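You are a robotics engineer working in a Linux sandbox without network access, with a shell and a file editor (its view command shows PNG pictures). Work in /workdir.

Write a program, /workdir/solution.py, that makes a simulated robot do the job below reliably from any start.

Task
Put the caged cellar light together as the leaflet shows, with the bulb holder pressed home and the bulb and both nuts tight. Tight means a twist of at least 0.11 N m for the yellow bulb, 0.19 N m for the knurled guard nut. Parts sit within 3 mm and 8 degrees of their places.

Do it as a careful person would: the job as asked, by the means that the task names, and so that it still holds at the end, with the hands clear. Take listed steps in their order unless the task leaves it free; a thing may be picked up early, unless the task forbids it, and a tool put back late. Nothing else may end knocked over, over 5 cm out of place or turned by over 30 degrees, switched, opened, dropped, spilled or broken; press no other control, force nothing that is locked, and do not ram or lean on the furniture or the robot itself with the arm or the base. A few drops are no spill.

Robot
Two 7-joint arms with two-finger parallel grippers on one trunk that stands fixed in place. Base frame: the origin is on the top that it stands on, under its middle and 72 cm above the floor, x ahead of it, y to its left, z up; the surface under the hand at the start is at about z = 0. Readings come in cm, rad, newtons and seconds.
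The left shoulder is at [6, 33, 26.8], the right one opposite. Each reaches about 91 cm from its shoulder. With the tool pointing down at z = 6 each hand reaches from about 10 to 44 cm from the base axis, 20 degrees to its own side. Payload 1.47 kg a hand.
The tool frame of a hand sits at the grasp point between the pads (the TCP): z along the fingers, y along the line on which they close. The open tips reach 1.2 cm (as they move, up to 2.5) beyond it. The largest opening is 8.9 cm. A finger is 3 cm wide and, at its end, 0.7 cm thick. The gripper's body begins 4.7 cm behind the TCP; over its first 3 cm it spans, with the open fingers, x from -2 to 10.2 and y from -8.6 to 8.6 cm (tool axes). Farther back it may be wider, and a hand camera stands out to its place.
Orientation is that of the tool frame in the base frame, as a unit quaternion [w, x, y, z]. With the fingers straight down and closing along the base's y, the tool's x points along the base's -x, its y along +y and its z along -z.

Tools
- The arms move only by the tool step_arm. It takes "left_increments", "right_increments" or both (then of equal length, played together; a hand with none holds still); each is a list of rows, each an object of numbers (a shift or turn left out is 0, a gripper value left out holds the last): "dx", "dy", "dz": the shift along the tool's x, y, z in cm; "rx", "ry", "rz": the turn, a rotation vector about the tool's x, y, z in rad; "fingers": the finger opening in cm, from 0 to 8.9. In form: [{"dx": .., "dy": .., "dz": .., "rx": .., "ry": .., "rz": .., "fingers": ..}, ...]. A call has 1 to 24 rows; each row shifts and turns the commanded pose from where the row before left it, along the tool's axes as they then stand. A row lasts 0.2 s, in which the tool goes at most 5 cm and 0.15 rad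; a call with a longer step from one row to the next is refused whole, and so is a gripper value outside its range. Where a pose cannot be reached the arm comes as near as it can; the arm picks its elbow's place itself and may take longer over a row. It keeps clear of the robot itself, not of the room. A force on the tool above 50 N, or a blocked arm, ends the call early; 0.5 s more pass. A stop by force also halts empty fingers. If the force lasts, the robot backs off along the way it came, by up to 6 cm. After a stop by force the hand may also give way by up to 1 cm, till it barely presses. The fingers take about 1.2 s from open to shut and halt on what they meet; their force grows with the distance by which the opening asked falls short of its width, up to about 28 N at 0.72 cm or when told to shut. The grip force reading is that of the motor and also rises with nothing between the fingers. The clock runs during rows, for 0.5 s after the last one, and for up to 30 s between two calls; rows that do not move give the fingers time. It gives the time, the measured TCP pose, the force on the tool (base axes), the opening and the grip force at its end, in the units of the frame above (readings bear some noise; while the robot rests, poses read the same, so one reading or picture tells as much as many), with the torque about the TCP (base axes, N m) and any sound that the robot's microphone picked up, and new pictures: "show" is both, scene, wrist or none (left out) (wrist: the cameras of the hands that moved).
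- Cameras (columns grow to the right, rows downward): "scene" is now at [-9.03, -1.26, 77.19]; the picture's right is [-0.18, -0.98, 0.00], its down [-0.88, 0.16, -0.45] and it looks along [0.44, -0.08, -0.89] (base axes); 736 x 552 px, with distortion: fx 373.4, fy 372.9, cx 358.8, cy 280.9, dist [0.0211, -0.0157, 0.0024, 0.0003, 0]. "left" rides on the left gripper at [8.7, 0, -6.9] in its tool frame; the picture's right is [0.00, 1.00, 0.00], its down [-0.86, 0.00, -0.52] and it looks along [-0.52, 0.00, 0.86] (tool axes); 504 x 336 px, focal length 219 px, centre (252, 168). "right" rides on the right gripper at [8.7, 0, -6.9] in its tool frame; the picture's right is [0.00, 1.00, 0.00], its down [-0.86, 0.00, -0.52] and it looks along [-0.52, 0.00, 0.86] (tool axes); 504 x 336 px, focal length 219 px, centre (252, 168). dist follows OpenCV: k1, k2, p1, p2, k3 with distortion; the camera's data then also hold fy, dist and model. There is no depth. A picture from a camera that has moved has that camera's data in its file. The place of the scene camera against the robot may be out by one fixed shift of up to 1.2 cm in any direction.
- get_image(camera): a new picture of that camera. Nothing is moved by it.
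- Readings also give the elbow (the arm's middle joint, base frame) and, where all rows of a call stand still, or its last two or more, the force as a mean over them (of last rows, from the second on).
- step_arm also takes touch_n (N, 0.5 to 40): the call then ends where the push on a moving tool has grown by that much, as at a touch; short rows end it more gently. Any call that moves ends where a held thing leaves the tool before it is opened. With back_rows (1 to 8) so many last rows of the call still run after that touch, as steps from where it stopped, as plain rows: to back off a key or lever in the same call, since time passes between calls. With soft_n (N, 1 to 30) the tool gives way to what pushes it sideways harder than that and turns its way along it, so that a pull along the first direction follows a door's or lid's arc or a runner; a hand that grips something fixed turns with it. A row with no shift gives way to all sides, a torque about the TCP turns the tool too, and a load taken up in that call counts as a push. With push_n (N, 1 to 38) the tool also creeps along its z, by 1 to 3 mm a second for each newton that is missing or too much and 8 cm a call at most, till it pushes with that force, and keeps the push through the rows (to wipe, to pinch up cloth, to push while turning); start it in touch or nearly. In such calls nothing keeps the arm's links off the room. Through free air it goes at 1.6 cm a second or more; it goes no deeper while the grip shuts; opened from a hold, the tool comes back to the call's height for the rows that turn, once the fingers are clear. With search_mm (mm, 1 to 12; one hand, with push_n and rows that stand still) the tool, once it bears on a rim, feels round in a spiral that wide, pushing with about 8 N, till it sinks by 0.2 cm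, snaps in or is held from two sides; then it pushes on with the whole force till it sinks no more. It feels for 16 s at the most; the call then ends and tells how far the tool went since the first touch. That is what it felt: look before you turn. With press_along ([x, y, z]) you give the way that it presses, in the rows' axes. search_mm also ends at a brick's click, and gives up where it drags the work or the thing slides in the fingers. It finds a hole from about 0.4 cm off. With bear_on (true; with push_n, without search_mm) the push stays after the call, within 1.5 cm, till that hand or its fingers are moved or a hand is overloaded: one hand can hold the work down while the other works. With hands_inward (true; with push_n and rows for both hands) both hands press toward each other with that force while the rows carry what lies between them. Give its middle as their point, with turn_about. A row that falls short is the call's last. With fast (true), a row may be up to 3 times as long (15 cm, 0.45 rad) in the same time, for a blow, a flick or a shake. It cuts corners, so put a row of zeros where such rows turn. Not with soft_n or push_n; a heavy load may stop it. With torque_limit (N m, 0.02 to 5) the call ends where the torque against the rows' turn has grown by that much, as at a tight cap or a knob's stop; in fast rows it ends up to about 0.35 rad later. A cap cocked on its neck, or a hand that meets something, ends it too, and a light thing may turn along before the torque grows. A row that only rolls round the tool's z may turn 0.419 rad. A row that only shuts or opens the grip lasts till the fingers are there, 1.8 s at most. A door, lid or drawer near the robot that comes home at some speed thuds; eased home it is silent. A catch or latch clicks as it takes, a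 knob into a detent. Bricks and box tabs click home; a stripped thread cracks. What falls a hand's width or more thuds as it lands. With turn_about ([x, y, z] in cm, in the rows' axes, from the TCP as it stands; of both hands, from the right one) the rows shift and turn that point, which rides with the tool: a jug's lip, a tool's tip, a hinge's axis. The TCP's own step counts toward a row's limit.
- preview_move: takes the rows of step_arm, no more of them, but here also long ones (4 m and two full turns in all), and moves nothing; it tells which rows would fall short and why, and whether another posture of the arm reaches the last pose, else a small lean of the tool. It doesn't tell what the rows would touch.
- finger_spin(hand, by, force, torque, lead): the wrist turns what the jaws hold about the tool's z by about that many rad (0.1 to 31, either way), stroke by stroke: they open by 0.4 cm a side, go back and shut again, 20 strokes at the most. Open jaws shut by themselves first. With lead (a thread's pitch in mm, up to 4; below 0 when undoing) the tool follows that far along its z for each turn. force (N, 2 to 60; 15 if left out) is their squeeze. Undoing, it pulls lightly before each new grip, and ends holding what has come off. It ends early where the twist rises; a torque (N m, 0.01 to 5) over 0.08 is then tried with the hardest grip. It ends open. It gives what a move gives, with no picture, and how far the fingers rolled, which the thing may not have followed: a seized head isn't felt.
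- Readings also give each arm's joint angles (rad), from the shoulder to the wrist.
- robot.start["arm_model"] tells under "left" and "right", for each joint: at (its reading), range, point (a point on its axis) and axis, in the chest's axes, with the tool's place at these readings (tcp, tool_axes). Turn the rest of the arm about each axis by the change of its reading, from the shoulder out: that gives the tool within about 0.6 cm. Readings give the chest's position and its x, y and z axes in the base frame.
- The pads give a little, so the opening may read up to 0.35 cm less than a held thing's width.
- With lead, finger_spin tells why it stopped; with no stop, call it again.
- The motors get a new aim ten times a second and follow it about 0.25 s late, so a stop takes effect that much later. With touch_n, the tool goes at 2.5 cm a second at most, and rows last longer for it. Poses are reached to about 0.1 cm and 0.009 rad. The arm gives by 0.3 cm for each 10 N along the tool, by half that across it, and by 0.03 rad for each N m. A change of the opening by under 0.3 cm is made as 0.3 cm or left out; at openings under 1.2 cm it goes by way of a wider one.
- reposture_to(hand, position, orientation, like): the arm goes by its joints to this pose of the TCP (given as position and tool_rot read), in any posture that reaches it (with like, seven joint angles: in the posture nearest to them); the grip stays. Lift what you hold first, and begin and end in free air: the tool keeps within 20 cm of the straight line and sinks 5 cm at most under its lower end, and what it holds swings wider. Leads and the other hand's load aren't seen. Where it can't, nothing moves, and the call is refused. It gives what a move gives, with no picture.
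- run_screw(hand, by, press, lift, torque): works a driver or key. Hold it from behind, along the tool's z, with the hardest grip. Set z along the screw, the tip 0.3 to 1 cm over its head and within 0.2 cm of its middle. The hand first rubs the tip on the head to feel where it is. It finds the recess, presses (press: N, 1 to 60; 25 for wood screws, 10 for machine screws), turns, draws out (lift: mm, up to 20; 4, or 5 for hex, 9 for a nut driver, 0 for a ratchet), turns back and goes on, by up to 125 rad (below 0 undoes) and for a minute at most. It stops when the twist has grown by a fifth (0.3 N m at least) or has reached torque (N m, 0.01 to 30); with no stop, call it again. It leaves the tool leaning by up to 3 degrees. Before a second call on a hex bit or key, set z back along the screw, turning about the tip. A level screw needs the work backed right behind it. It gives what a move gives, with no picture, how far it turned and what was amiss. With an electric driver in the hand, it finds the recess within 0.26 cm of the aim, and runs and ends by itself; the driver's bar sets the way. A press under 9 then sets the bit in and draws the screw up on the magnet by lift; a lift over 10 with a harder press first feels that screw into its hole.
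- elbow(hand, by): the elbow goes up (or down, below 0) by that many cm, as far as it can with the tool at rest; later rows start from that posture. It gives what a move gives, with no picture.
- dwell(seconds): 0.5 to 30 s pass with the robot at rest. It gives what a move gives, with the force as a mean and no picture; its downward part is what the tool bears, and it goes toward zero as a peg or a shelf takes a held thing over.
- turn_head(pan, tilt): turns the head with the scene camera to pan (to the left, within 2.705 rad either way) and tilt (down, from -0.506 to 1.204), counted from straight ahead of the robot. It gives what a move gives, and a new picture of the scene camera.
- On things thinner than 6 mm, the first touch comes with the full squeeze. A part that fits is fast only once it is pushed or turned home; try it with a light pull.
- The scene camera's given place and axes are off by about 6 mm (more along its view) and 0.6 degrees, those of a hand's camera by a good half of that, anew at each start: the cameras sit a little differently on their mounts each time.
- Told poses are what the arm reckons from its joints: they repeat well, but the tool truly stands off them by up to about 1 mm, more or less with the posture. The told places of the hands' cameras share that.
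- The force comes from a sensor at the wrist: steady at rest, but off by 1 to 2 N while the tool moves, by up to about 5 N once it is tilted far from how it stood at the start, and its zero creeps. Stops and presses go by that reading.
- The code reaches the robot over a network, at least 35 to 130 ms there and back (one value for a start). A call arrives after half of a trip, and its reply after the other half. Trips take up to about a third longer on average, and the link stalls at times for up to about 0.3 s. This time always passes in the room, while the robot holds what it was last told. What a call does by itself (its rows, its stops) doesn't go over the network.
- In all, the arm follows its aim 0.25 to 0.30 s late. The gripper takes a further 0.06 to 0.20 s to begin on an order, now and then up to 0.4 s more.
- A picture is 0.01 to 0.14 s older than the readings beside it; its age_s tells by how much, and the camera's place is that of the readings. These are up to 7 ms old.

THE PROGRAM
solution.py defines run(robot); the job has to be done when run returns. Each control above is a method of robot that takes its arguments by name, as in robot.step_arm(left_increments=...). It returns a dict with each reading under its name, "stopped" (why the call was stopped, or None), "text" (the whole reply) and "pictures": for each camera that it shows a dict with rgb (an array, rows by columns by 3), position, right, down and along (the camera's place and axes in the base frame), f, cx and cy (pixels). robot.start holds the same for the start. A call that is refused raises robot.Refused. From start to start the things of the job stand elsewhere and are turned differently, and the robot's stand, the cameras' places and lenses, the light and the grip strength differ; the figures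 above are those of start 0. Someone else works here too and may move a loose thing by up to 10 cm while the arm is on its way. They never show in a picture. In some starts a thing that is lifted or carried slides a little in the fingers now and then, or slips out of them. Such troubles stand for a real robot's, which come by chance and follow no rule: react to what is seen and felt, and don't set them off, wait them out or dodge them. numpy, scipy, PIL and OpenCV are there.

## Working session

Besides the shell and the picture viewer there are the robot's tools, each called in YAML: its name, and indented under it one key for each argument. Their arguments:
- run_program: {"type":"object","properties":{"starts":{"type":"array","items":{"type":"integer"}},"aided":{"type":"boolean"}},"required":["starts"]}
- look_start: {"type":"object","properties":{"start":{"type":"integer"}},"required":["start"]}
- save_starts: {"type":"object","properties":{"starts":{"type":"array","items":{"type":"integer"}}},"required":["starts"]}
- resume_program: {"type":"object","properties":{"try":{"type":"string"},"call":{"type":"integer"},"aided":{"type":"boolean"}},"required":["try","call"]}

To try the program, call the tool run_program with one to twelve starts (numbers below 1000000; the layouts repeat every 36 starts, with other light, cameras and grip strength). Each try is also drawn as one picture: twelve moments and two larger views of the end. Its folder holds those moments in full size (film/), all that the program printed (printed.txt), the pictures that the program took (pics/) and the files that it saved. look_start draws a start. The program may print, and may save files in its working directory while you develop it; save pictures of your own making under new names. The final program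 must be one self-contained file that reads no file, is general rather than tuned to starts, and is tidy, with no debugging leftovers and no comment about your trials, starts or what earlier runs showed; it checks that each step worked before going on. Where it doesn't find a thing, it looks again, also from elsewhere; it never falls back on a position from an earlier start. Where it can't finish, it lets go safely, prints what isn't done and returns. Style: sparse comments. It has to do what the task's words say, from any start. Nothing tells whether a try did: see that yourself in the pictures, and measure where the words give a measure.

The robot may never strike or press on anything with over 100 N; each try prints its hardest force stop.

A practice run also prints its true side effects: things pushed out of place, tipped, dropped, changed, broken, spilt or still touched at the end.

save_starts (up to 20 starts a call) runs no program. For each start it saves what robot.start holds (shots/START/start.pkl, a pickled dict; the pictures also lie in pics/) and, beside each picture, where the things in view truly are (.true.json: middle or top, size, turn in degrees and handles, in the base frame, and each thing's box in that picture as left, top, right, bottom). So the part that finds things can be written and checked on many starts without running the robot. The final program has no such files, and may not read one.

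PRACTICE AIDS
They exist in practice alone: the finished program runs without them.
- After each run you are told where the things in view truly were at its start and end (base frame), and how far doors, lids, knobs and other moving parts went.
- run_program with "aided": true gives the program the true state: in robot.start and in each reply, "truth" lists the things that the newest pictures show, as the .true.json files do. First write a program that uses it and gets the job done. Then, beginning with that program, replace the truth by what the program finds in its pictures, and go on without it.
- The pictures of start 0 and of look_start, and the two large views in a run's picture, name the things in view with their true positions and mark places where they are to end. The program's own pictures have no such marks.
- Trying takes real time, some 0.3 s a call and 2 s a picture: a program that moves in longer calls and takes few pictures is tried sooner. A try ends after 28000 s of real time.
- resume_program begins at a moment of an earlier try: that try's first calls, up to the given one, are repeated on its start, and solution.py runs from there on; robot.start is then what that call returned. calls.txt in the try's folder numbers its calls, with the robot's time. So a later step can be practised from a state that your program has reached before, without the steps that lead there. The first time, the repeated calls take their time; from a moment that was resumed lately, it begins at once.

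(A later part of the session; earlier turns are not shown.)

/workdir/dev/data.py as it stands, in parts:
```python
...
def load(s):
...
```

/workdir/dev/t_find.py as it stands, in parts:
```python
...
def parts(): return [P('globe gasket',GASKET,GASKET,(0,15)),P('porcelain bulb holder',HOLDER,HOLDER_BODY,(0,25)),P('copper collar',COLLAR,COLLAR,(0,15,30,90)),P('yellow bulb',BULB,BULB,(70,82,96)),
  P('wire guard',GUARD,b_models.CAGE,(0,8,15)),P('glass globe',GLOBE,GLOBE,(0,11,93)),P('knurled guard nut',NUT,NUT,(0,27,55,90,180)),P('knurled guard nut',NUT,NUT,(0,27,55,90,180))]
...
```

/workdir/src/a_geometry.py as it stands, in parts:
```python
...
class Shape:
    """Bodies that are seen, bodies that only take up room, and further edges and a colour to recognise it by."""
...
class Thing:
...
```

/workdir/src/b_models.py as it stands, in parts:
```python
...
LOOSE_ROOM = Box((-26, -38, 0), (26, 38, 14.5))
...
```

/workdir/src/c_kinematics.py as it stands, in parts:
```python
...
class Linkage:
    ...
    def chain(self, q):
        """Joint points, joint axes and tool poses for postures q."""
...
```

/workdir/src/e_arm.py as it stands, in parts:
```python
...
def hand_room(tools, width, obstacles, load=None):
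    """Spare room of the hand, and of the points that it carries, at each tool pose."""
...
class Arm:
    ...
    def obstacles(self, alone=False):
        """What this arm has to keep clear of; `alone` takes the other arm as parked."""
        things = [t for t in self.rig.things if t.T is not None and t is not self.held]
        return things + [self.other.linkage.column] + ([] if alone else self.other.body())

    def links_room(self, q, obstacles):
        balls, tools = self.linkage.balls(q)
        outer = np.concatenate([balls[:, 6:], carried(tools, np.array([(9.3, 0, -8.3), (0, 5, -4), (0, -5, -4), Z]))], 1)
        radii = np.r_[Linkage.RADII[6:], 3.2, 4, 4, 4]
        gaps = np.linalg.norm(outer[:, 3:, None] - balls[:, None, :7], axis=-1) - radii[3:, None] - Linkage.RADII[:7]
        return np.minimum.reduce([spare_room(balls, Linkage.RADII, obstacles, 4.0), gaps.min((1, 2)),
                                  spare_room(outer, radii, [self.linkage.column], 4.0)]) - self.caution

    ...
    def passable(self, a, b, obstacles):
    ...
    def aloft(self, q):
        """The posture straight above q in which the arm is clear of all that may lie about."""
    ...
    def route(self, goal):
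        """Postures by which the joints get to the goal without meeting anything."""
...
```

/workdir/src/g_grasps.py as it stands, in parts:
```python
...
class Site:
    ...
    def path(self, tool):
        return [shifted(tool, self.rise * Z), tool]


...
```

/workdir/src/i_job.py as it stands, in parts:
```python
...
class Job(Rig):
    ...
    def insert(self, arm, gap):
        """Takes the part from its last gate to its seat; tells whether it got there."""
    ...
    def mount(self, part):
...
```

```bash
cd /workdir && cat dev/hooks.py dev/r1.py dev/r4.py dev/build.py dev/ov.py
```

```text
import pickle as _pk, time as _tm, traceback as _tb
np.set_printoptions(precision=2,suppress=True,linewidth=200)
_LOG=open('log.txt','w')
def log(*a): print(*a,file=_LOG,flush=True)
class Proxy:
    def __init__(s,r,n=0): s._r=r; s.n=n; s.start=r.start; s.Refused=r.Refused; s.last=r.start
    def __getattr__(s,name):
        f=getattr(s._r,name)
        def g(**k):
            s.n+=1
            try: r=f(**k)
            except s._r.Refused as e: log('  #%d %s REFUSED %s'%(s.n,name,e),{a:np.round(b,2).tolist() if a!='hand' else b for a,b in k.items() if 'incr' not in a},'from',s.last.get(k.get('hand','left')+'_joint angles')); raise
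            if name=='get_image': return r
            s.last=r
            h=k.get('hand') or ('left' if 'left_increments' in k else 'right'); rows=k.get(h+'_increments',[])
            o={a:(np.round(b,2).tolist()) for a,b in k.items() if a not in('hand','position','orientation','like') and 'incr' not in a}
            extra=[l for l in r['text'].split('\n') if 'heard' in l or 'reach' in l or 'search' in l or 'sank' in l]
            log('  #%d t%.0f %s %s %s'%(s.n,r['t'],name[:6],h[0],len(rows) or ''),o or '',np.array(r[h+'_position']),'F',np.array(r[h+'_ft_force']).round(1),'Tz %.3f'%r[h+'_wrist_torque'][2],'w',r[h+'_width'],('STOP '+r['stopped'].replace('the force on the tool changed by as much as was asked','touch').split('; the commanded')[0]) if r['stopped'] else '',*extra)
            return r
        return g
_N=[0]
def draw(tag,things,views,others,focus,rad,size=300):
    ims=[]
    for v in views:
        pts=np.concatenate([v.project(v.outline(t,[*things,*others])[0]) for t in things])
        c=v.project(np.array(focus,float)); h=rad*v.focus/max(local(v.T,focus)[2],3)
        k=size/2/h; A=np.array([[-k,0,size/2+k*c[0]],[0,-k,size/2+k*c[1]]])
        im=cv2.warpAffine(np.ascontiguousarray(v.rgb[...,::-1]),A,(size,size),flags=cv2.INTER_CUBIC); raw=im.copy()
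        for p in np.clip(pts@A[:,:2].T+A[:,2],-9,9999): cv2.circle(im,tuple((p*4).astype(int)),3,(0,255,0),-1,cv2.LINE_AA,2)
        ims.append(np.r_[im,raw])
    if ims: _N[0]+=1; cv2.imwrite('o%03d_%s.jpg'%(_N[0],tag.replace(' ','_')),np.concatenate(ims,1),[cv2.IMWRITE_JPEG_QUALITY,90]); return 'o%03d'%_N[0]
def tl(T): return '%s tilt %.1f yaw %.1f'%(T[:3,3],angle(T[:3,2],Z),heading(T[:,0]))
def wrap(cls,name,after=None):
    f=getattr(cls,name)
    def g(self,*a,**k):
        t0=_tm.process_time(); r=f(self,*a,**k)
        if after: after(self,r,*a,**k)
        return r
    setattr(cls,name,g)
_V=[]
wrap(Arm,'picture',lambda s,r:(_V.append(r),_V.__delitem__(slice(0,-3))))
def _loc(s,views,part): log('LOCATED',part.name,tl(part.T),'like %.2f'%likeness(part,views,s.known),draw('loc '+part.name,[part],views,s.known,part.middle,part.size*1.5+.5),'cpu %.0f'%_tm.process_time())
wrap(Rig,'locate',_loc)
def _sight(s,r,arm,watcher=None):
    base=bool(watcher)
    p=arm.held; vs=_V[-2:] if watcher else _V[-1:]; rel=inverse(s.base.T@p.seat)@p.T
    log('SIGHT',p.name,'rel',tl(rel),'grip',arm.grip[:3,3],'%.1f'%angle(arm.grip[:3,2],-Z),'like',np.array([likeness(p,[v],s.known) for v in vs]),'base',s.base.T[:3,3],'%.1f'%heading(s.base.T[:,0]),np.array([agreement(s.base,[v],s.known) for v in vs]),
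        draw('sight '+p.name,[p]+(s.assembly.things if base else []),vs,s.known,p.middle,p.size*1.3+2.5))
wrap(Job,'sight',_sight)
wrap(Rig,'find_parts',lambda s,r,*a,**k:log('FOUND',*['\n    %s %s'%(p.name,None if p.T is None else tl(p.T)) for p in s.loose],'cpu %.0f'%_tm.process_time()))
_search=search
def search(part,centre,reach,*a):
    T,sc=_search(part,centre,reach,*a); log('search',part.name,reach,None if T is None else tl(T),'%.2f'%sc); return T,sc
_plan=plan_carry
def plan_carry(rig,part):
    p,final=_plan(rig,part); log('PLAN',part.name,p.arm.side,'cost %.1f gap %.1f'%(p.cost,p.gap),'tilts %.0f %.0f'%(angle(-p.pick[1][:3,2],Z),angle(-p.place[1][:3,2],Z)),'final' if final else 'rest '+tl(p.there.T),'cpu %.0f'%_tm.process_time()); return p,final
_fit=fit
_chk=Job.check_seat
def _check(s,part,views):
    global fit
    def ff(*a,**k):
        _fit(*a,**k); log('SEAT',part.name,tl(inverse(s.base.T@part.seat)@part.T),'like %.2f'%likeness(part,views,s.known),draw('seat '+part.name,[part]+s.assembly.things,views,s.known,part.middle,part.size*1.3+2.5))
    fit=ff
    try: _chk(s,part,views)
    finally: fit=_fit
Job.check_seat=_check
_tinit=Trouble.__init__
Trouble.__init__=lambda s,m:(log('TROUBLE',m),_tinit(s,m))[1]
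def snapshot(job,tag):
    _pk.dump(dict(n=job.robot.n,things=[t.T for t in job.things[:6]],parts=[(p.T,p.seat,p.seated,p.done) for p in job.parts],mounts=[(a.mount.offset,a.mount.grey) for a in job.arms]),open('snap_%s.pkl'%tag.replace(' ','_'),'wb')); log('SNAP',tag,'call',job.robot.n)
def restore(job,path,n=0):
    d=_pk.load(open(path,'rb')); job.robot.n=n or d['n']
    for t,T in zip(job.things,d['things']): t.T=T
    for p,v in zip(job.parts,d['parts']): p.T,_,p.seated,p.done=v; p.seat=v[1] if p.seated else p.seat
    for a,(o,g) in zip(job.arms,d['mounts']): a.mount.offset,a.mount.grey=o,g
    job.canopy=Thing(Shape(hull=[LOOSE_ROOM]),job.board.T)
_ps=plan_strokes
def plan_strokes(rig,part):
    r=_ps(rig,part); log('STROKES',part.name,r[0].side,r[2],'tilt %.0f'%angle(-r[1][1][:3,2],Z),r[1][1][:3,3],'cpu %.0f'%_tm.process_time()); return r

_route=Arm.route
def _rt(s,goal):
    r=_route(s,goal)
    if r is None: log('NO ROUTE',s.side,s.joints,goal); dump(s.rig,'route',goal=goal,side=s.side)
    return r
Arm.route=_rt
DEBUG=0

_H=Handover.__init__
def _hi(s,rig,part):
    _H(s,rig,part); log('HANDOVER taker',s.arm.side,'cost %.1f tilt %.0f gap %.2f bearing %.0f'%(s.cost,angle(s.axis,Z),s.gap,heading(s.away)),'cpu %.0f'%_tm.process_time())
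Handover.__init__=_hi
_ins=Job.insert
def _insert(s,arm,gap):
    r=_ins(s,arm,gap)
    if DEBUG: s.sight(arm,arm.other)
    return r
Job.insert=_insert

def dump(job,tag,**k):
    st=lambda r:{a:b for a,b in r.items() if a not in('pictures','truth')}
    _pk.dump(dict(k,start=st(job.robot.start),state=st(job.state),things=[t.T for t in job.things[:6]],parts=[(p.T,p.seat,p.seated,p.done) for p in job.parts],mounts=[(a.mount.offset,a.mount.grey) for a in job.arms],n=job.robot.n,
        held=[(a.held and job.parts.index(a.held),a.grip,a.caution) for a in job.arms]),open('dump_%s_%d.pkl'%(tag,job.robot.n),'wb'))
def run(robot):
    job=Job(Proxy(robot))
    try:
        job.explore(); snapshot(job,'explored')
        for part in job.parts[:3]:
            job.mount(part); snapshot(job,part.name)
    except Exception: log(_tb.format_exc()); print('EXC')
DEBUG=0
def run(robot):
    job=Job(Proxy(robot)); restore(job,'/workdir/runs/039_start21/snap_globe.pkl')
    try:
        for part in job.parts[5:]:
            job.complete(part); snapshot(job,part.name)
    except Exception: log(_tb.format_exc()[-900:]); print('EXC')
"""build.py [dev files...]: concatenates src into solution.py; dev files are appended."""
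import sys,glob,re
parts=sorted(glob.glob('/workdir/src/[a-z]_*.py'))+sys.argv[1:]
out=[]
for p in parts:
    t=''.join(l for l in open(p) if '# build: drop' not in l).strip('\n')
    out.append(t)
open('/workdir/solution.py','w').write('\n\n\n'.join(out)+'\n')
"""ov.py run n1 n2 ...: side by side overlays -> /tmp/m.png"""
import sys,glob,cv2,numpy as np
d=glob.glob('/workdir/runs/'+sys.argv[1]+'*')[0]; ims=[]
for n in sys.argv[2:]:
    f=glob.glob(d+'/o%03d_*'%int(n))[0]; im=cv2.imread(f); cv2.putText(im,f.split('/')[-1][:-4],(3,12),0,.4,(0,255,255),1); ims.append(im)
im=np.concatenate(ims,1); k=min(1,1700/im.shape[1]); cv2.imwrite('/tmp/m.png',cv2.resize(im,None,fx=k,fy=k,interpolation=cv2.INTER_AREA))
```

```bash
cd /workdir && cat src/b_models.py src/c_kinematics.py
```

```text
from a_geometry import *  # build: drop


def rod(radius, bottom, top, at=(0, 0)):
    return Turned([(0, bottom), (radius, bottom), (radius, top), (0, top)], at)


def ring(inner, outer, height):
    return Turned([(inner, 0), (outer, 0), (outer, height), (inner, height)])


def dome(radius, z):
    return [(radius * np.cos(a), z + radius * np.sin(a)) for a in np.radians(np.arange(0, 90, 12))] + [(0, z + radius)]


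def bands(*rings):
    return [circle(radius, z, count=10) for radius, z in rings]


def frame_lines(low, high, z):
    points = [(low[0], low[1], z), (high[0], low[1], z), (high[0], high[1], z), (low[0], high[1], z)]
    return [line(a, b, int(norm(np.subtract(a, b)) / 1.2)) for a, b in zip(points, points[1:] + points[:1])]


def diamond(big, small, bottom, top):
    """The plate of the base or the guard, and its upper edge."""
    a = np.degrees(np.arcsin((big - small) / STUD))
    edge = []
    for side, half in ((1, 0), (-1, 180)):
        edge += [circle(small, top, (0, side * STUD), 6, (half + a, half + 180 - a)),
                 circle(big, top, (0, 0), 8, (half - a, half + a))]
        for way in (1, -1):
            out = np.array([way * np.cos(np.radians(a)), side * np.sin(np.radians(a)), 0])
            edge.append(line(big * out + (0, 0, top), small * out + (0, side * STUD, top), 10))
    polygon = cv2.convexHull(joined(edge)[0][:, :2].astype(np.float32))[:, 0].astype(float)
    return Plate(polygon, bottom, top), edge


def base_shape():
    plate, edge = diamond(4.8, 1.2, 1.2, 1.87)
    body = Turned([(0, 1.4), (4.3, 1.4), (4.3, 4.0), (4.1, 4.22), (2.47, 4.22), (2.47, 5.5), (0, 5.5)])
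    post = [(0, 1.4), (0.7, 1.4), (0.7, 5.15), (0.3, 5.15), (0.3, 6.3), (0.15, 6.6), (0, 6.6)]
    posts = [Turned(post, (0, y)) for y in (STUD, -STUD)]
    holes = [circle(0.24, 5.5, (0, y)) for y in (PIN, -PIN)]
    return Shape([plate, body, *posts, Box((3, -1, 1.8), (6, 1, 3.8))], curves=edge + holes)


def board_shape():
    rack = (2.2, -27), (7.8, -12)
    rails = [Box((-8.8, y - 0.4, 1), (-1.2, y + 0.4, 2)) for y in (22.9, 26.7)]
    return Shape([Box((-10, -30, 0), (10, 30, BOARD_TOP)), Box((*rack[0], 1), (*rack[1], 3.2))], rails,
                 frame_lines((-10, -30), (10, 30), BOARD_TOP) + frame_lines(*rack, 3.2) + [circle(1.4, 3.2, (5, -23.5))],
                 colour=WOOD, paint=[line((x, -29, BOARD_TOP), (x, 29, BOARD_TOP), 12) for x in (-8, 8.5)])


def guard_shapes():
    """The guard, as much of it as looks alike from all sides, and the rest."""
    plate, edge = diamond(4.1, 1.1, 0, 0.4)
    knob, mouth = rod(1.1, 11.4, 13), circle(3.13, 0.4, count=30)
    hoops, bars = [circle(3.55, z, count=24) for z in (4.0, 8.1)], []
    for a in (45, 135, 225, 315):
        bow = [turn(Z, a) @ (r, 0, z) for r, z in ((3.6, 0.5), (3.6, 9.3), (3.3, 10.5), (2.2, 11.45), (1.1, 11.5))]
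        bars += [line(p, q, round(norm(q - p) / 0.9)) for p, q in zip(bow, bow[1:])]
    cage = Turned([(0, 0.1), (3.75, 0.1), (3.75, 9.4), (3.45, 10.6), (2.3, 11.6), (0, 11.6)])
    holes = [circle(0.37, 0.4, (0, y)) for y in (STUD, -STUD)]
    return (Shape([plate, knob], [cage], [*edge, mouth, *holes], [Wires(hoops + bars, 0.13)]),
            Shape([knob], [cage], [mouth], [Wires(hoops, 0.13)]), Shape([plate], [], edge, [Wires(bars, 0.13)]))


def holder_shapes():
    """The bulb holder, its body and its pins."""
    body = Turned([(0, 0), (2.15, 0), (2.15, 0.8), (1.8, 0.8), (1.8, 3), (1.35, 3), (1.35, 0.87), (0, 0.87)])
    pins = [rod(0.2, -1.1, 0.1, (0, y)) for y in (PIN, -PIN)]
    return Shape([body, *pins]), Shape([body]), Shape(pins)


def leaflet_shape():
    lean = pose((-9.7, 0, 0), turn(Y, np.degrees(np.arctan2(15.4, 26.5))))
    sheet = Box((0, -21, 0), (0.5, 21, 30.65), lean)
    a, b, c, d = apply(lean, [(0, -21, 0), (0, 21, 0), (0, 21, 30.65), (0, -21, 30.65)])
    return Shape([sheet], [Box((0.5, -21, -6), (16, 21, 24), lean), Box((4, -21, 0), (9.7, 21, 25))],
                 [line(a, b, 30), line(b, c, 24), line(c, d, 30), line(d, a, 24)])


def finger_tip(width):
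    """How far the fingers reach beyond the TCP."""
    return np.sqrt(5.5 ** 2 - (width / 2 - 0.89) ** 2) - 3.0


def pad_edges(width):
    far, near, end, root = -1.41, 1.52, finger_tip(width) - 0.265, finger_tip(width) - 4.015
    sides = [((far, root + 0.5), (far, end - 0.5)), ((near, root + 0.5), (near, end - 0.5)),
             ((-1, end), (1, end)), ((-0.8, root), (0.8, root))]
    return joined([line((a[0], y, a[1]), (b[0], y, b[1]), 6) for a, b in sides for y in (width / 2, -width / 2)])


@functools.lru_cache(None)
def hand_model(width):
    """The gripper's shape, points on it and the room that each point should keep."""
    half, tip = width / 2, finger_tip(width)
    pieces = [(Box((-2.1, -5.4, -7.7), (3.5, 5.4, -4.7)), 1.5, 0.5),
              (Box((-3.7, -4.6, -15), (3.7, 4.6, -8.2)), 2.0, 0.6),
              (Box((-5.6, -2, -12.3), (-3.2, 2, -8)), 1.5, 0.4),
              (Box((7.5, -1.8, -10.3), (11, 1.8, -6.3)), 1.4, 0.8),
              (Box((3.5, -1.4, -13), (8, 1.4, -9)), 2.0, 0.6)]
    for side in (1, -1):
        pieces += [(Box((-1.5, side * half, tip - 0.7), (1.5, side * (half + 0.7), tip)), 0.75, 0.1),
                   (Box((-1.5, side * half, tip - 4.2), (1.5, side * (half + 1.4), tip - 0.9)), 1.0, 0.15),
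                   (Box((-1.1, side * (half + 0.4), tip - 5.4), (1.1, side * (half + 2.6), tip - 4.2)), 1.2, 0.3),
                   (Box((-1.1, side * (half + 0.8), -9), (1.1, side * (half + 4.2), tip - 5.6)), 1.7, 0.3)]
    skins = [box.skin(spacing) for box, spacing, _ in pieces]
    boxes = [box for box, _, _ in pieces]
    return (Shape(boxes[:3] + boxes[5:], boxes[3:5]), np.concatenate(skins),
            np.concatenate([np.full(len(skin), room) for skin, (_, _, room) in zip(skins, pieces)]))


def hand(width):
    return hand_model(round(float(np.clip(width, 0, OPEN)), 1))


OPEN = 8.9
STUD = 7.2
PIN = 0.9
BOARD_TOP = 1.2

# Ranges of redness and of yellow-green tint against the table's grey, and how soft their limits are.
WOOD = (0.14, 0.42), (-0.14, 0.2), 0.06
COPPER = (0.42, 0.8), (-0.55, -0.08), 0.08
RED = (0.7, 9), (-9, -0.5), 0.2
YELLOW = (-0.2, 0.5), (0.2, 9), 0.14
GLASS = (-0.1, 0.15), (0.035, 0.22), 0.04

BASE = base_shape()
BOARD = board_shape()
LEAFLET = leaflet_shape()
GUARD, *GUARD_PIECES = guard_shapes()
HOLDER, *HOLDER_PIECES = holder_shapes()
COLLAR = Shape([ring(1.84, 2.35, 1.6)], colour=COPPER, paint=bands((2.1, 0.4), (2.1, 1.2)))
BULB = Shape([Turned([(0, 0), (0.5, 0), (1.28, 0.4), (1.28, 2.2), (1.35, 3.2), (1.55, 3.9), (1.75, 4.6), (2.03, 5.3),
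                      *dome(2.1, 6.2)])], curves=[circle(1.31, 2.15)],
             colour=YELLOW, paint=bands((0.8, 3.3), (1.2, 4.8), (1.4, 6.9)))
GASKET = Shape([ring(2.6, 3.4, 0.5)], colour=RED, paint=[circle(3.0, 0.25, count=20)])
GLOBE = Shape([Turned([(0, 0), (3.5, 0), (3.5, 0.6), (3.0, 0.6), *dome(3.0, 8.2)], spacing=0.6)], clear=True,
              colour=GLASS, paint=bands((2.1, 2), (2.1, 4.5), (2.1, 7), (1.8, 9.3)))
NUT = Shape([Turned([(0.3, 0), (0.75, 0), (0.75, 0.5), (1.2, 0.5), (1.2, 1.5), (0.3, 1.5)], spacing=0.3)],
            colour=YELLOW, paint=bands((0.8, 1.0), (0.45, 0.4)))

MAST = Shape([rod(5.7, 0, 7), Box((-8, -2.9, 0), (8, 2.9, 10.5)), Box((-16, -3.5, 0), (3.5, 3.5, 66))],
             [Box((-22, -12, 64), (4, 12, 95))])
TABLE = Shape(hull=[Box((-200, -200, -50), (200, 200, 0))])
SURROUNDINGS = Shape(hull=[Box((42, -200, 0), (90, 200, 200)), Box((-10, 38, 0), (20, 120, 9.5)),
                           Box((20, 42, 0), (50, 120, 29))])
UNEXPLORED = Shape(hull=[Box((10, -200, 0), (200, 200, 16)), Box((50, -200, 0), (200, 200, 30))])
LOOSE_ROOM = Box((-26, -38, 0), (26, 38, 14.5))
LEAFLET_ROOM = Box((0, -45, -10), (30, 45, 31), pose((11, 0, 0), turn(Y, 30)))
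from b_models import *  # build: drop


class Linkage:
    """Kinematics of one arm, for many postures at once."""
    RADII = np.array([6.3, 6.3, 6.5, 7.5, 6.0, 5.5, 5.5, 5.5, 6.8, 4.8, 4.8, 5.3])

    def __init__(self, model, chest):
        self.rest, self.range = np.array(model['at']), np.array(model['range'])
        self.points, self.axes = apply(chest, model['point']), unit(np.array(model['axis']) @ chest[:3, :3].T)
        u, _, v = np.linalg.svd(np.array(model['tool_axes']).T)
        self.tool = chest @ pose(model['tcp'], u @ v)
        self.cross = np.array([np.cross(np.eye(3), a) for a in self.axes])
        self.shoulder = self.points[1]
        self.column = Thing(Shape([rod(6.5, 0, self.shoulder[2] + 6)]), pose(self.shoulder * (1, 1, 0)))
        rng = np.random.default_rng(0)
        stock = rng.uniform((0, -1.3, -1.1, 0.3, -2.7, -1.3, 0), (0, 1.3, 1.1, 3.0, 2.7, 2.7, 0), (30000, 7))
        T = self.chain(stock)[2]
        self.stock = stock[(T[:, 2, 2] < 0.3) & (T[:, 2, 3] > -3) & (T[:, 2, 3] < 50)]
        self.stock_bearings, self.stock_keys = self.keys(self.chain(self.stock)[2])

    def chain(self, q):
        """Joint points, joint axes and tool poses for postures q."""
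        a = (np.atleast_2d(q) - self.rest)[..., None, None]
        turns = np.eye(3) + np.sin(a) * self.cross + (1 - np.cos(a)) * (self.cross @ self.cross)
        points, axes = np.empty((2, len(a), 7, 3))
        R, p = turns[:, 0], self.points[0]
        points[:, 0], axes[:, 0] = p, self.axes[0]
        for k in range(1, 7):
            p = p + R @ (self.points[k] - self.points[k - 1])
            points[:, k], axes[:, k] = p, R @ self.axes[k]
            R = R @ turns[:, k]
        return points, axes, poses(p + R @ (self.tool[:3, 3] - self.points[6]), R @ self.tool[:3, :3])

    def balls(self, q):
        """Centres of the spheres that cover the links, and the tool poses."""
        points, axes, T = self.chain(q)
        shoulder, top, elbow, wrist = points[:, 1], points[:, 2], points[:, 3], points[:, 5]
        forearm = axes[:, 4] * np.sum(axes[:, 4] * (wrist - elbow), 1, keepdims=True)
        return np.stack([*(shoulder + s * (top - shoulder) for s in (0.3, 0.6, 0.85)), elbow,
                         *(wrist - s * forearm for s in (0.8, 0.6, 0.4, 0.2, 0)),
                         *(T[:, :3, 3] - back * T[:, :3, 2] for back in (26, 21.5, 17.5))], 1), T

    def keys(self, T):
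        """The bearing of each pose from the shoulder, and what is left of the pose without it and the roll."""
        p, z = T[:, :3, 3] - 20 * T[:, :3, 2] - self.shoulder, T[:, :3, 2]
        bearing = np.arctan2(p[:, 1], p[:, 0])
        c, s = np.cos(bearing), np.sin(bearing)
        return bearing, np.c_[np.hypot(p[:, 0], p[:, 1]) / 20, p[:, 2] / 20,
                              c * z[:, 0] + s * z[:, 1], c * z[:, 1] - s * z[:, 0], z[:, 2]]

    def seeds(self, goals, count):
        """For each goal, postures that nearly reach it."""
        bearings, keys = self.keys(goals)
        gaps = (self.stock_keys ** 2).sum(1) - 2 * keys @ self.stock_keys.T
        nearest = np.argpartition(gaps, count, 1)[:, :count]
        q = self.stock[nearest]
        q[..., 0] = wrapped((bearings[:, None] - self.stock_bearings[nearest]) * self.axes[0, 2])
        q, goals = q.reshape(-1, 7), np.repeat(goals, count, 0)
        _, axes, T = self.chain(q)
        now, wanted = T[:, :3, 0], goals[:, :3, 0]
        q[:, 6] = np.arctan2(np.sum(np.cross(now, wanted) * axes[:, 6], 1), np.sum(now * wanted, 1))
        return np.clip(q, *self.range.T).reshape(-1, count, 7)

    def solve(self, goals, seeds, rounds=20, margin=0.08):
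        """Postures near the seeds that reach the goal poses, and which of them do."""
        q = np.array(np.atleast_2d(seeds), float)
        goals = np.broadcast_to(goals, (len(q), 4, 4))
        low, high = self.range[:, 0] + margin, self.range[:, 1] - margin
        done, live = np.zeros(len(q), bool), np.arange(len(q))
        while len(live) and rounds:
            rounds -= 1
            points, axes, T = self.chain(q[live])
            miss = np.c_[(goals[live, :3, 3] - T[:, :3, 3]) / 30,
                         Rotation.from_matrix(goals[live, :3, :3] @ T[:, :3, :3].transpose(0, 2, 1)).as_rotvec()]
            size = np.linalg.norm(miss, axis=1)
            far = size > 5e-4
            done[live[~far]] = True
            live, miss, size = live[far], miss[far], size[far]
            J = np.concatenate([np.cross(axes, T[:, None, :3, 3] - points) / 30, axes], 2)[far]
            free = np.clip(np.minimum(q[live] - low, high - q[live]) / 0.4, 0.03, 1)[..., None]
            A = J.transpose(0, 2, 1) @ (J * free) + (1e-4 + 0.02 * size ** 2)[:, None, None] * np.eye(6)
            step = (J * free @ np.linalg.solve(A, miss[..., None]))[..., 0]
            step *= 0.7 / np.abs(step).max(1, keepdims=True, initial=0.7)
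            q[live] = np.clip(q[live] + step, low, high)
        return q, done

    def strain(self, q):
        """How awkward the postures are: joints near their ends, the elbow low or swung out."""
        spare = np.minimum(q - self.range[:, 0], self.range[:, 1] - q)
        return 5 * (np.maximum(0.55 - spare, 0) ** 2).sum(-1) + 0.25 * q[:, 1] ** 2 + 0.15 * q[:, 2] ** 2
```

```bash
cd /workdir && ls runs/040_start21 | head -50; grep -n "SNAP left" runs/040_start21/log.txt; awk '/SNAP left/{f=1} f' runs/040_start21/log.txt | cut -c1-230 | head -50; cat src/a_geometry.py | grep -n "^def \|^class \|    def " 
```

```text
calls.txt
dump_route_628.pkl
dump_route_629.pkl
dump_route_630.pkl
dump_route_635.pkl
dump_route_636.pkl
dump_route_637.pkl
dump_route_642.pkl
dump_route_643.pkl
dump_route_644.pkl
dump_route_649.pkl
dump_route_650.pkl
dump_route_651.pkl
dump_route_656.pkl
dump_route_657.pkl
dump_route_658.pkl
dump_route_663.pkl
dump_route_664.pkl
dump_route_665.pkl
dump_route_670.pkl
dump_route_671.pkl
dump_route_672.pkl
film
film.png
log.txt
o001_loc_guard.jpg
o002_loc_guard.jpg
o003_loc_guard.jpg
o004_sight_guard.jpg
o005_sight_guard.jpg
o006_sight_guard.jpg
o007_seat_guard.jpg
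o008_loc_left_nut.jpg
o009_sight_left_nut.jpg
o010_sight_left_nut.jpg
o011_seat_left_nut.jpg
o012_loc_right_nut.jpg
pics
printed.txt
snap_guard.pkl
snap_left_nut.pkl
solution.py
276:SNAP left nut call 584
SNAP left nut call 584
TROUBLE the right nut was put down again and again
  #585 t1170 repost r   [31.68 -3.4  38.76] F [-0.9  0.8  1. ] Tz 0.060 w 3.96 
  #586 t1172 repost r   [ 36.72 -36.35  21.87] F [-0.3  0.4  1.2] Tz 0.020 w 3.96 
  #588 t1177 repost r   [ 37.48 -40.61  18.96] F [-0.7  0.5  0.3] Tz 0.000 w 3.96 
  #589 t1178 repost r   [ 37.45 -40.58  11.38] F [-0.8  0.3  0.4] Tz 0.010 w 3.96 
  #591 t1185 repost r   [ 37.45 -40.64  18.94] F [-1.1  0.6  0.1] Tz 0.010 w 3.96 
  #592 t1188 repost r   [ 37.56 -40.62  18.9 ] F [-0.5  0.4  1.4] Tz 0.040 w 3.96 
  #593 t1189 repost r   [ 37.54 -40.61  11.41] F [-0.9  0.5  1.2] Tz 0.070 w 3.96 
search right nut 2 [ 37.68 -40.67   1.22] tilt 0.6 yaw 120.2 0.52
LOCATED right nut [ 37.67 -40.69   1.2 ] tilt 0.0 yaw 120.2 like 0.52 o012 cpu 129
PLAN right nut right cost 2.7 gap 0.0 tilts 15 15 final cpu 138
  #595 t1201 repost r   [ 37.62 -40.61  18.92] F [-0.7  0.1  1. ] Tz 0.050 w 3.96 
  #596 t1204 repost r   [ 37.69 -41.22  20.09] F [-0.6  0.3  0.4] Tz -0.010 w 3.96 
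  #597 t1205 repost r   [ 37.66 -41.18  10.21] F [-0.9  0.3  0.7] Tz -0.030 w 3.96 
  #599 t1208 step_a r 8 {'touch_n': 6} [ 37.64 -41.19   5.29] F [-0.5  0.3  0.3] Tz -0.020 w 3.96 
  #600 t1210 step_a r 5 {'touch_n': 5} [ 37.65 -41.21   4.11] F [-0.7  0.1  0.4] Tz -0.020 w 3.96 
  #601 t1211 step_a r 1  [ 37.65 -41.21   4.12] F [-0.9  0.1  0.7] Tz -0.010 w 2.4 
  #602 t1213 step_a r 5  [ 37.65 -41.22   6.17] F [-0.8 -0.4 -0.3] Tz -0.030 w 2.4 
  #603 t1214 step_a r 5  [ 37.69 -41.27  10.17] F [-0.7  0.3  0. ] Tz -0.020 w 0.0 STOP stopped in row 5 (right hand): the held thing left the tool
TROUBLE the right nut has left the hand
  #604 t1216 repost r   [ 37.8  -41.38  20.23] F [-0.6  0.2  0.6] Tz -0.010 w 0.0 
  #605 t1220 repost r   [ 27.99 -49.98  38.01] F [-0.7  0.5  0.8] Tz 0.020 w 0.0 
  #606 t1223 repost l   [30.51  8.61 24.67] F [-0.4 -1.6 -1. ] Tz 0.000 w 0.0 
  #608 t1228 repost l   [24.02  2.62 24.67] F [-0.3 -1.2 -1.3] Tz -0.020 w 0.0 
  #610 t1234 repost l   [25.86 -9.07 21.91] F [-0.2 -1.5 -1.1] Tz 0.060 w 0.0 
  #612 t1236 repost l   [25.9  -9.02 27.01] F [ 0.  -1.5 -1.1] Tz 0.060 w 0.0 
  #613 t1242 repost l   [33.61 -9.09 22.66] F [-0.4 -1.2 -0.8] Tz -0.010 w 0.0 
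  #615 t1247 repost l   [27.97 50.01 38.03] F [-0.1 -1.4 -1.2] Tz -0.010 w 0.0 
  #616 t1254 repost r   [ 32.42 -34.34  26.73] F [-0.7  0.4  0.3] Tz 0.020 w 0.0 
  #618 t1256 repost r   [ 32.36 -29.46  22.49] F [-1.   0.4  1.9] Tz 0.130 w 0.0 
  #620 t1260 repost r   [ 35.67 -14.81  21.95] F [-0.7  0.4  0.8] Tz 0.020 w 0.0 
  #622 t1261 repost r   [ 36.04 -15.1   21.67] F [-0.8  0.4  0.8] Tz 0.010 w 0.0 
search right nut (26, 37) [ 37.95 -41.13   1.2 ] tilt 14.4 yaw 130.1 0.42
FOUND 
    right nut [ 37.95 -41.13   1.2 ] tilt 14.4 yaw 130.1 cpu 152
  #624 t1274 repost r   [ 34.46 -43.83  21.69] F [-0.7  0.2  0.5] Tz 0.010 w 0.0 
  #626 t1281 repost r   [ 38.22 -42.81  21.12] F [-1.   0.2  0.4] Tz -0.060 w 0.0 
  #627 t1282 repost r   [ 38.17 -42.86  11.1 ] F [-1.1  0.2  0.5] Tz -0.060 w 0.0 
NO ROUTE right [-0.25 -0.05 -0.25  2.46  0.38  1.05  0.65] [ 0.21 -0.24 -0.19  2.67  2.54 -0.35  0.9 ]
  #629 t1300 step_a r 16 {'touch_n': 8} [ 38.21 -42.86  19.08] F [-0.7  0.1  0.1] Tz -0.050 w 0.0 
NO ROUTE right [-0.26 -0.2  -0.24  2.36  0.3   1.27  0.77] [ 0.21 -0.24 -0.19  2.67  2.54 -0.35  0.9 ]
  #630 t1312 step_a r 16 {'touch_n': 8} [ 38.16 -42.86  27.06] F [-0.9  0.2  0.3] Tz -0.060 w 0.0 
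NO ROUTE right [-0.27 -0.27 -0.23  2.2   0.28  1.49  0.85] [ 0.21 -0.24 -0.19  2.67  2.54 -0.35  0.9 ]
TROUBLE the right arm finds no free way
  #631 t1323 repost r   [ 34.47 -43.73  21.67] F [-1.2  0.5  0.4] Tz 0.000 w 0.0 
  #633 t1331 repost r   [ 38.83 -42.62  21.09] F [-1.2 -0.2  1.1] Tz -0.070 w 0.0 
  #634 t1332 repost r   [ 38.8  -42.62  11.15] F [-1.   0.4  0.8] Tz -0.040 w 0.0 
NO ROUTE right [-0.38  0.03 -0.05  2.35  0.27  1.14  0.45] [ 0.21 -0.24 -0.19  2.67  2.54 -0.35  0.9 ]
  #636 t1350 step_a r 16 {'touch_n': 8} [ 38.85 -42.6   19.04] F [-0.8 -0.1  0.2] Tz -0.050 w 0.0 
17:def unit(v):
22:def norm(v):
26:def wrapped(a, period=2 * np.pi):
30:def heading(v):
34:def rotvec(v):
41:def turn(axis, degrees):
45:def turn_between(A, B):
50:def angle(a, b):
54:def swing(a, b):
62:def pose(p=(0, 0, 0), R=None):
70:def poses(points, rotations):
76:def inverse(T):
80:def apply(T, points):
84:def local(T, points):
88:def shifted(T, by):
92:def nudged(T, step):
97:def between(A, B, s):
101:def circle(radius, z, at=(0, 0), count=None, span=(0, 360)):
109:def line(a, b, count):
115:def joined(curves):
119:def corners(low, high):
123:def chord(low, high, starts, ways):
130:def box_distance(low, high, points):
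137:class Body:
138:    def hides(self, points, ways, lengths):
149:class Box(Body):
150:    def __init__(self, a, b, frame=np.eye(4)):
155:    def distance(self, points):
158:    def hides(self, points, ways, lengths):
162:    def skin(self, spacing):
168:class Outline:
172:    def __init__(self, polygon):
180:    def distance(self, u, v):
186:class Plate(Body):
187:    def __init__(self, polygon, bottom, top):
191:    def distance(self, points):
197:class Turned(Body):
200:    def __init__(self, profile, at=(0, 0), spacing=0.45):
217:    def distance(self, points):
221:    def limbs(self, eye):
232:class Balls(Body):
233:    def __init__(self, centres, radii):
237:    def distance(self, points):
242:class Wires:
243:    def __init__(self, curves, radius):
246:    def limbs(self, eye):
251:class Shape:
254:    def __init__(self, bodies=(), hull=(), curves=(), wires=(), clear=False, colour=None, paint=()):
263:    def distance(self, points):
266:    def edges(self, eye):
269:    def halo(self, eye):
275:    def skin(self):
285:class Thing:
286:    def __init__(self, shape, T=None):
290:    def middle(self):
294:    def axis(self):
297:    def edges(self, eye):
301:    def distance(self, points, within):
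310:    def hides(self, points, eye):
```

```bash
cd /workdir && cat dev/t_plan.py dev/data.py dev/t_hand.py; ls dev/cache | head -3; cat > dev/undump.py <<'EOF'
import sys,pickle; sys.path.insert(0,'/workdir/src')
from i_job import *
np.set_printoptions(precision=2,suppress=True,linewidth=200)
class R:
    class Refused(Exception): pass
def undump(path):
    d=pickle.load(open(path,'rb')); r=R(); r.start=d['start']; job=Job(r); job.state=d['state']
    for t,T in zip(job.things,d['things']): t.T=T
    for p,v in zip(job.parts,d['parts']): p.T,p.seat,p.seated,p.done=v
    for a,(o,g),(h,grip,c) in zip(job.arms,d['mounts'],d['held']):
        a.mount.offset,a.mount.grey=o,g; a.held=None if h is None else job.parts[h]; a.grip=grip; a.caution=c; a.aimed=a.pose
    job.canopy=Thing(Shape(hull=[LOOSE_ROOM]),job.board.T)
    return job,d
EOF
cat > /tmp/t.py <<'EOF'
import sys,time; sys.path.insert(0,'/workdir/dev')
from undump import *
job,d=undump('/workdir/runs/040_start21/dump_route_630.pkl')
arm=job.arms[1]; g=d['goal']; ob=arm.obstacles()
s,e=arm.aloft(arm.joints),arm.aloft(g)
print(arm.joints,s,e,g,arm.passable(arm.joints,s,ob),arm.passable(e,g,ob))
print(arm.linkage.chain(g)[2][0]); print(arm.linkage.range.T)
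q=np.linspace(s,e,12); print(arm.links_room(q,ob),hand_room(arm.linkage.chain(q)[2],0,ob)); print(arm.links_room(q,ob+[job.canopy]),hand_room(arm.linkage.chain(q)[2],0,ob+[job.canopy]))
q=np.linspace(g,e,8); print(arm.links_room(q,ob),hand_room(arm.linkage.chain(q)[2],0,ob),arm.linkage.chain(q)[2][:,:3,3])
t=time.time(); print(arm.route(g),time.time()-t)
EOF
export OMP_NUM_THREADS=1 OPENBLAS_NUM_THREADS=1; python /tmp/t.py
```

```text
from t_ref import *
from g_grasps import *
NAMES=dict(zip(['porcelain bulb holder','copper collar','yellow bulb','globe gasket','glass globe','wire guard'],range(6)))
def world(s):
    rig,first,views,tr,board,base,others=setup(s); ps=light_parts(); k=6
    for n,t in refs(s):
        if n in NAMES: ps[NAMES[n]].T=t.T
        else: ps[k].T=t.T; k+=1
    ps[0].T=pose(ps[0].T[:3,3])
    lf=[t for t in pickle.load(open(f'/workdir/dev/cache/leaf{s}.pkl','rb'))]
    rig.table=rig.things[0]; rig.board,rig.base=board,base
    rig.things+=[board,base,Thing(SURROUNDINGS,board.T),Thing(LEAFLET,lf[0]),*ps]
    return rig,ps
if __name__=='__main__':
  for s in map(int,sys.argv[1:]):
    rig,ps=world(s); txt=[]; t0=time.time()
    for p in ps:
        for _ in range(3):
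            try: pl,final=plan_carry(rig,p)
            except Trouble as e: txt.append(p.name[:4]+' NONE'); break
            txt.append('%s %s%d/%d c%.1f%s'%(p.name[:4],pl.arm.side[0],angle(-pl.pick[1][:3,2],Z),angle(-pl.place[1][:3,2],Z),pl.cost,' g%.1f'%pl.gap if pl.gap else '')+('' if final else ' ->'))
            if final: break
            p.T=pl.there.T
        p.T=rig.base.T@p.seat
        if p.name=='bulb': p.T=shifted(p.T,(0,0,-.48))
    print(s,' | '.join(txt),'%.0fs'%(time.time()-t0),flush=True)
import sys,pickle,glob,time,json
sys.path.insert(0,'/workdir/src'); sys.path.insert(0,'/workdir')
from e_arm import *
import mont
np.set_printoptions(precision=2,suppress=True,linewidth=170)
class FakeRobot:
    def __init__(s,start): s.start=start
class FakeRig:
    def __init__(s,start):
        s.robot=FakeRobot(start); s.state=start; s.things=[Thing(TABLE,np.eye(4)),Thing(MAST,np.eye(4))]
        s.arms=[Arm(s,'left'),Arm(s,'right')]
_rig={}
def load(s):
    st=pickle.load(open(f'/workdir/shots/{s}/start.pkl','rb'))
    log=pickle.load(open(sorted(glob.glob(f'/workdir/runs/01[2-5]_start{s}/log.pkl'))[-1],'rb'))
    rig=FakeRig(st); A={a.side:a for a in rig.arms}
    first=[A[h].view(st) for h in A]
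    views=[]; truth={}
    for side,pic,state,tr in log:
        rig.state=state; a=A[side]; v=a.view({'pictures':{side:pic}}); v.side=side; views.append(v)
        for t in tr: truth.setdefault(t['name'],{})[tuple(np.round(np.array(t['centre'][:2])/2)) if 'nut' in t['name'] else 0]=t
    return rig,first,views,{k:list(v.values()) for k,v in truth.items()}
def overlay(things,views,out,others=(),cols=3,size=420,focus=None,rad=None,rot=True):
    ims=[]
    for v in views:
        pts=np.concatenate([v.project(v.outline(t,[*things,*others])[0]) for t in things])
        if focus is not None:
            c=v.project(np.array(focus,float)); h=rad*v.focus/local(v.T,focus)[2]
        elif len(pts): c=(pts.min(0)+pts.max(0))/2; h=(pts.max(0)-pts.min(0)).max()/2+10
        else: continue
        k=size/2/h; A=np.array([[-k,0,size/2+k*c[0]],[0,-k,size/2+k*c[1]]])
        im=cv2.warpAffine(np.ascontiguousarray(v.rgb[...,::-1]),A,(size,size),flags=cv2.INTER_CUBIC)
        for p in np.clip(pts@A[:,:2].T+A[:,2],-9,9999): cv2.circle(im,tuple((p*4).astype(int)),4,(0,255,0),-1,cv2.LINE_AA,2)
        ims.append(im)
    if out: mont.mont(ims,out,cols)
    return ims
from t_plan import *
for s in map(int,sys.argv[1:]):
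    rig,ps=world(s); t0=time.time()
    for p in ps[:3]: p.T=rig.base.T@p.seat
    ps[2].T=shifted(ps[2].T,(0,0,-.48))
    try: h=Handover(rig,ps[3]); print(s,h.arm.side,'cost %.1f tilt %.0f gap %.2f bearing %.0f cam %.0f'%(h.cost,angle(h.axis,Z),h.gap,heading(h.away),heading(h.place[1][:3,0])),'%.0fs'%(time.time()-t0),flush=True)
    except Trouble as e: print(s,e)
cal0.pkl
cal1.pkl
cal10.pkl
[-0.27 -0.27 -0.23  2.2   0.28  1.49  0.85] [-0.27 -0.27 -0.23  2.2   0.28  1.49  0.85] [ 0.36 -0.43 -0.33  2.48  2.68 -0.71  0.67] [ 0.21 -0.24 -0.19  2.67  2.54 -0.35  0.9 ] True True
[[ -0.85   0.34   0.4   36.05]
 [  0.31   0.94  -0.14 -40.31]
 [ -0.42  -0.    -0.91  11.09]
 [  0.     0.     0.     1.  ]]
[[-3.05 -2.02 -3.05 -0.05 -3.05 -1.66 -3.05]
 [ 3.05  2.06  3.05  3.16  3.05  3.11  3.05]]
[ 4.    4.    4.    4.    4.    4.    4.    4.    3.42  1.92  0.38 -1.13] [2. 2. 2. 2. 2. 2. 2. 2. 2. 2. 2. 2.]
[ 4.    4.    4.    4.    4.    4.    4.    4.    3.42  1.92  0.38 -1.13] [2. 2. 2. 2. 2. 2. 2. 2. 2. 2. 2. 2.]
[ 1.58  1.19  0.8   0.41  0.02 -0.37 -0.75 -1.13] [2. 2. 2. 2. 2. 2. 2. 2.] [[ 36.05 -40.31  11.09]
 [ 36.34 -40.45  12.56]
 [ 36.53 -40.53  14.02]
 [ 36.61 -40.56  15.48]
 [ 36.61 -40.55  16.91]
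 [ 36.51 -40.5   18.32]
 [ 36.32 -40.42  19.72]
 [ 36.05 -40.3   21.09]]
None 3.9500796794891357
```

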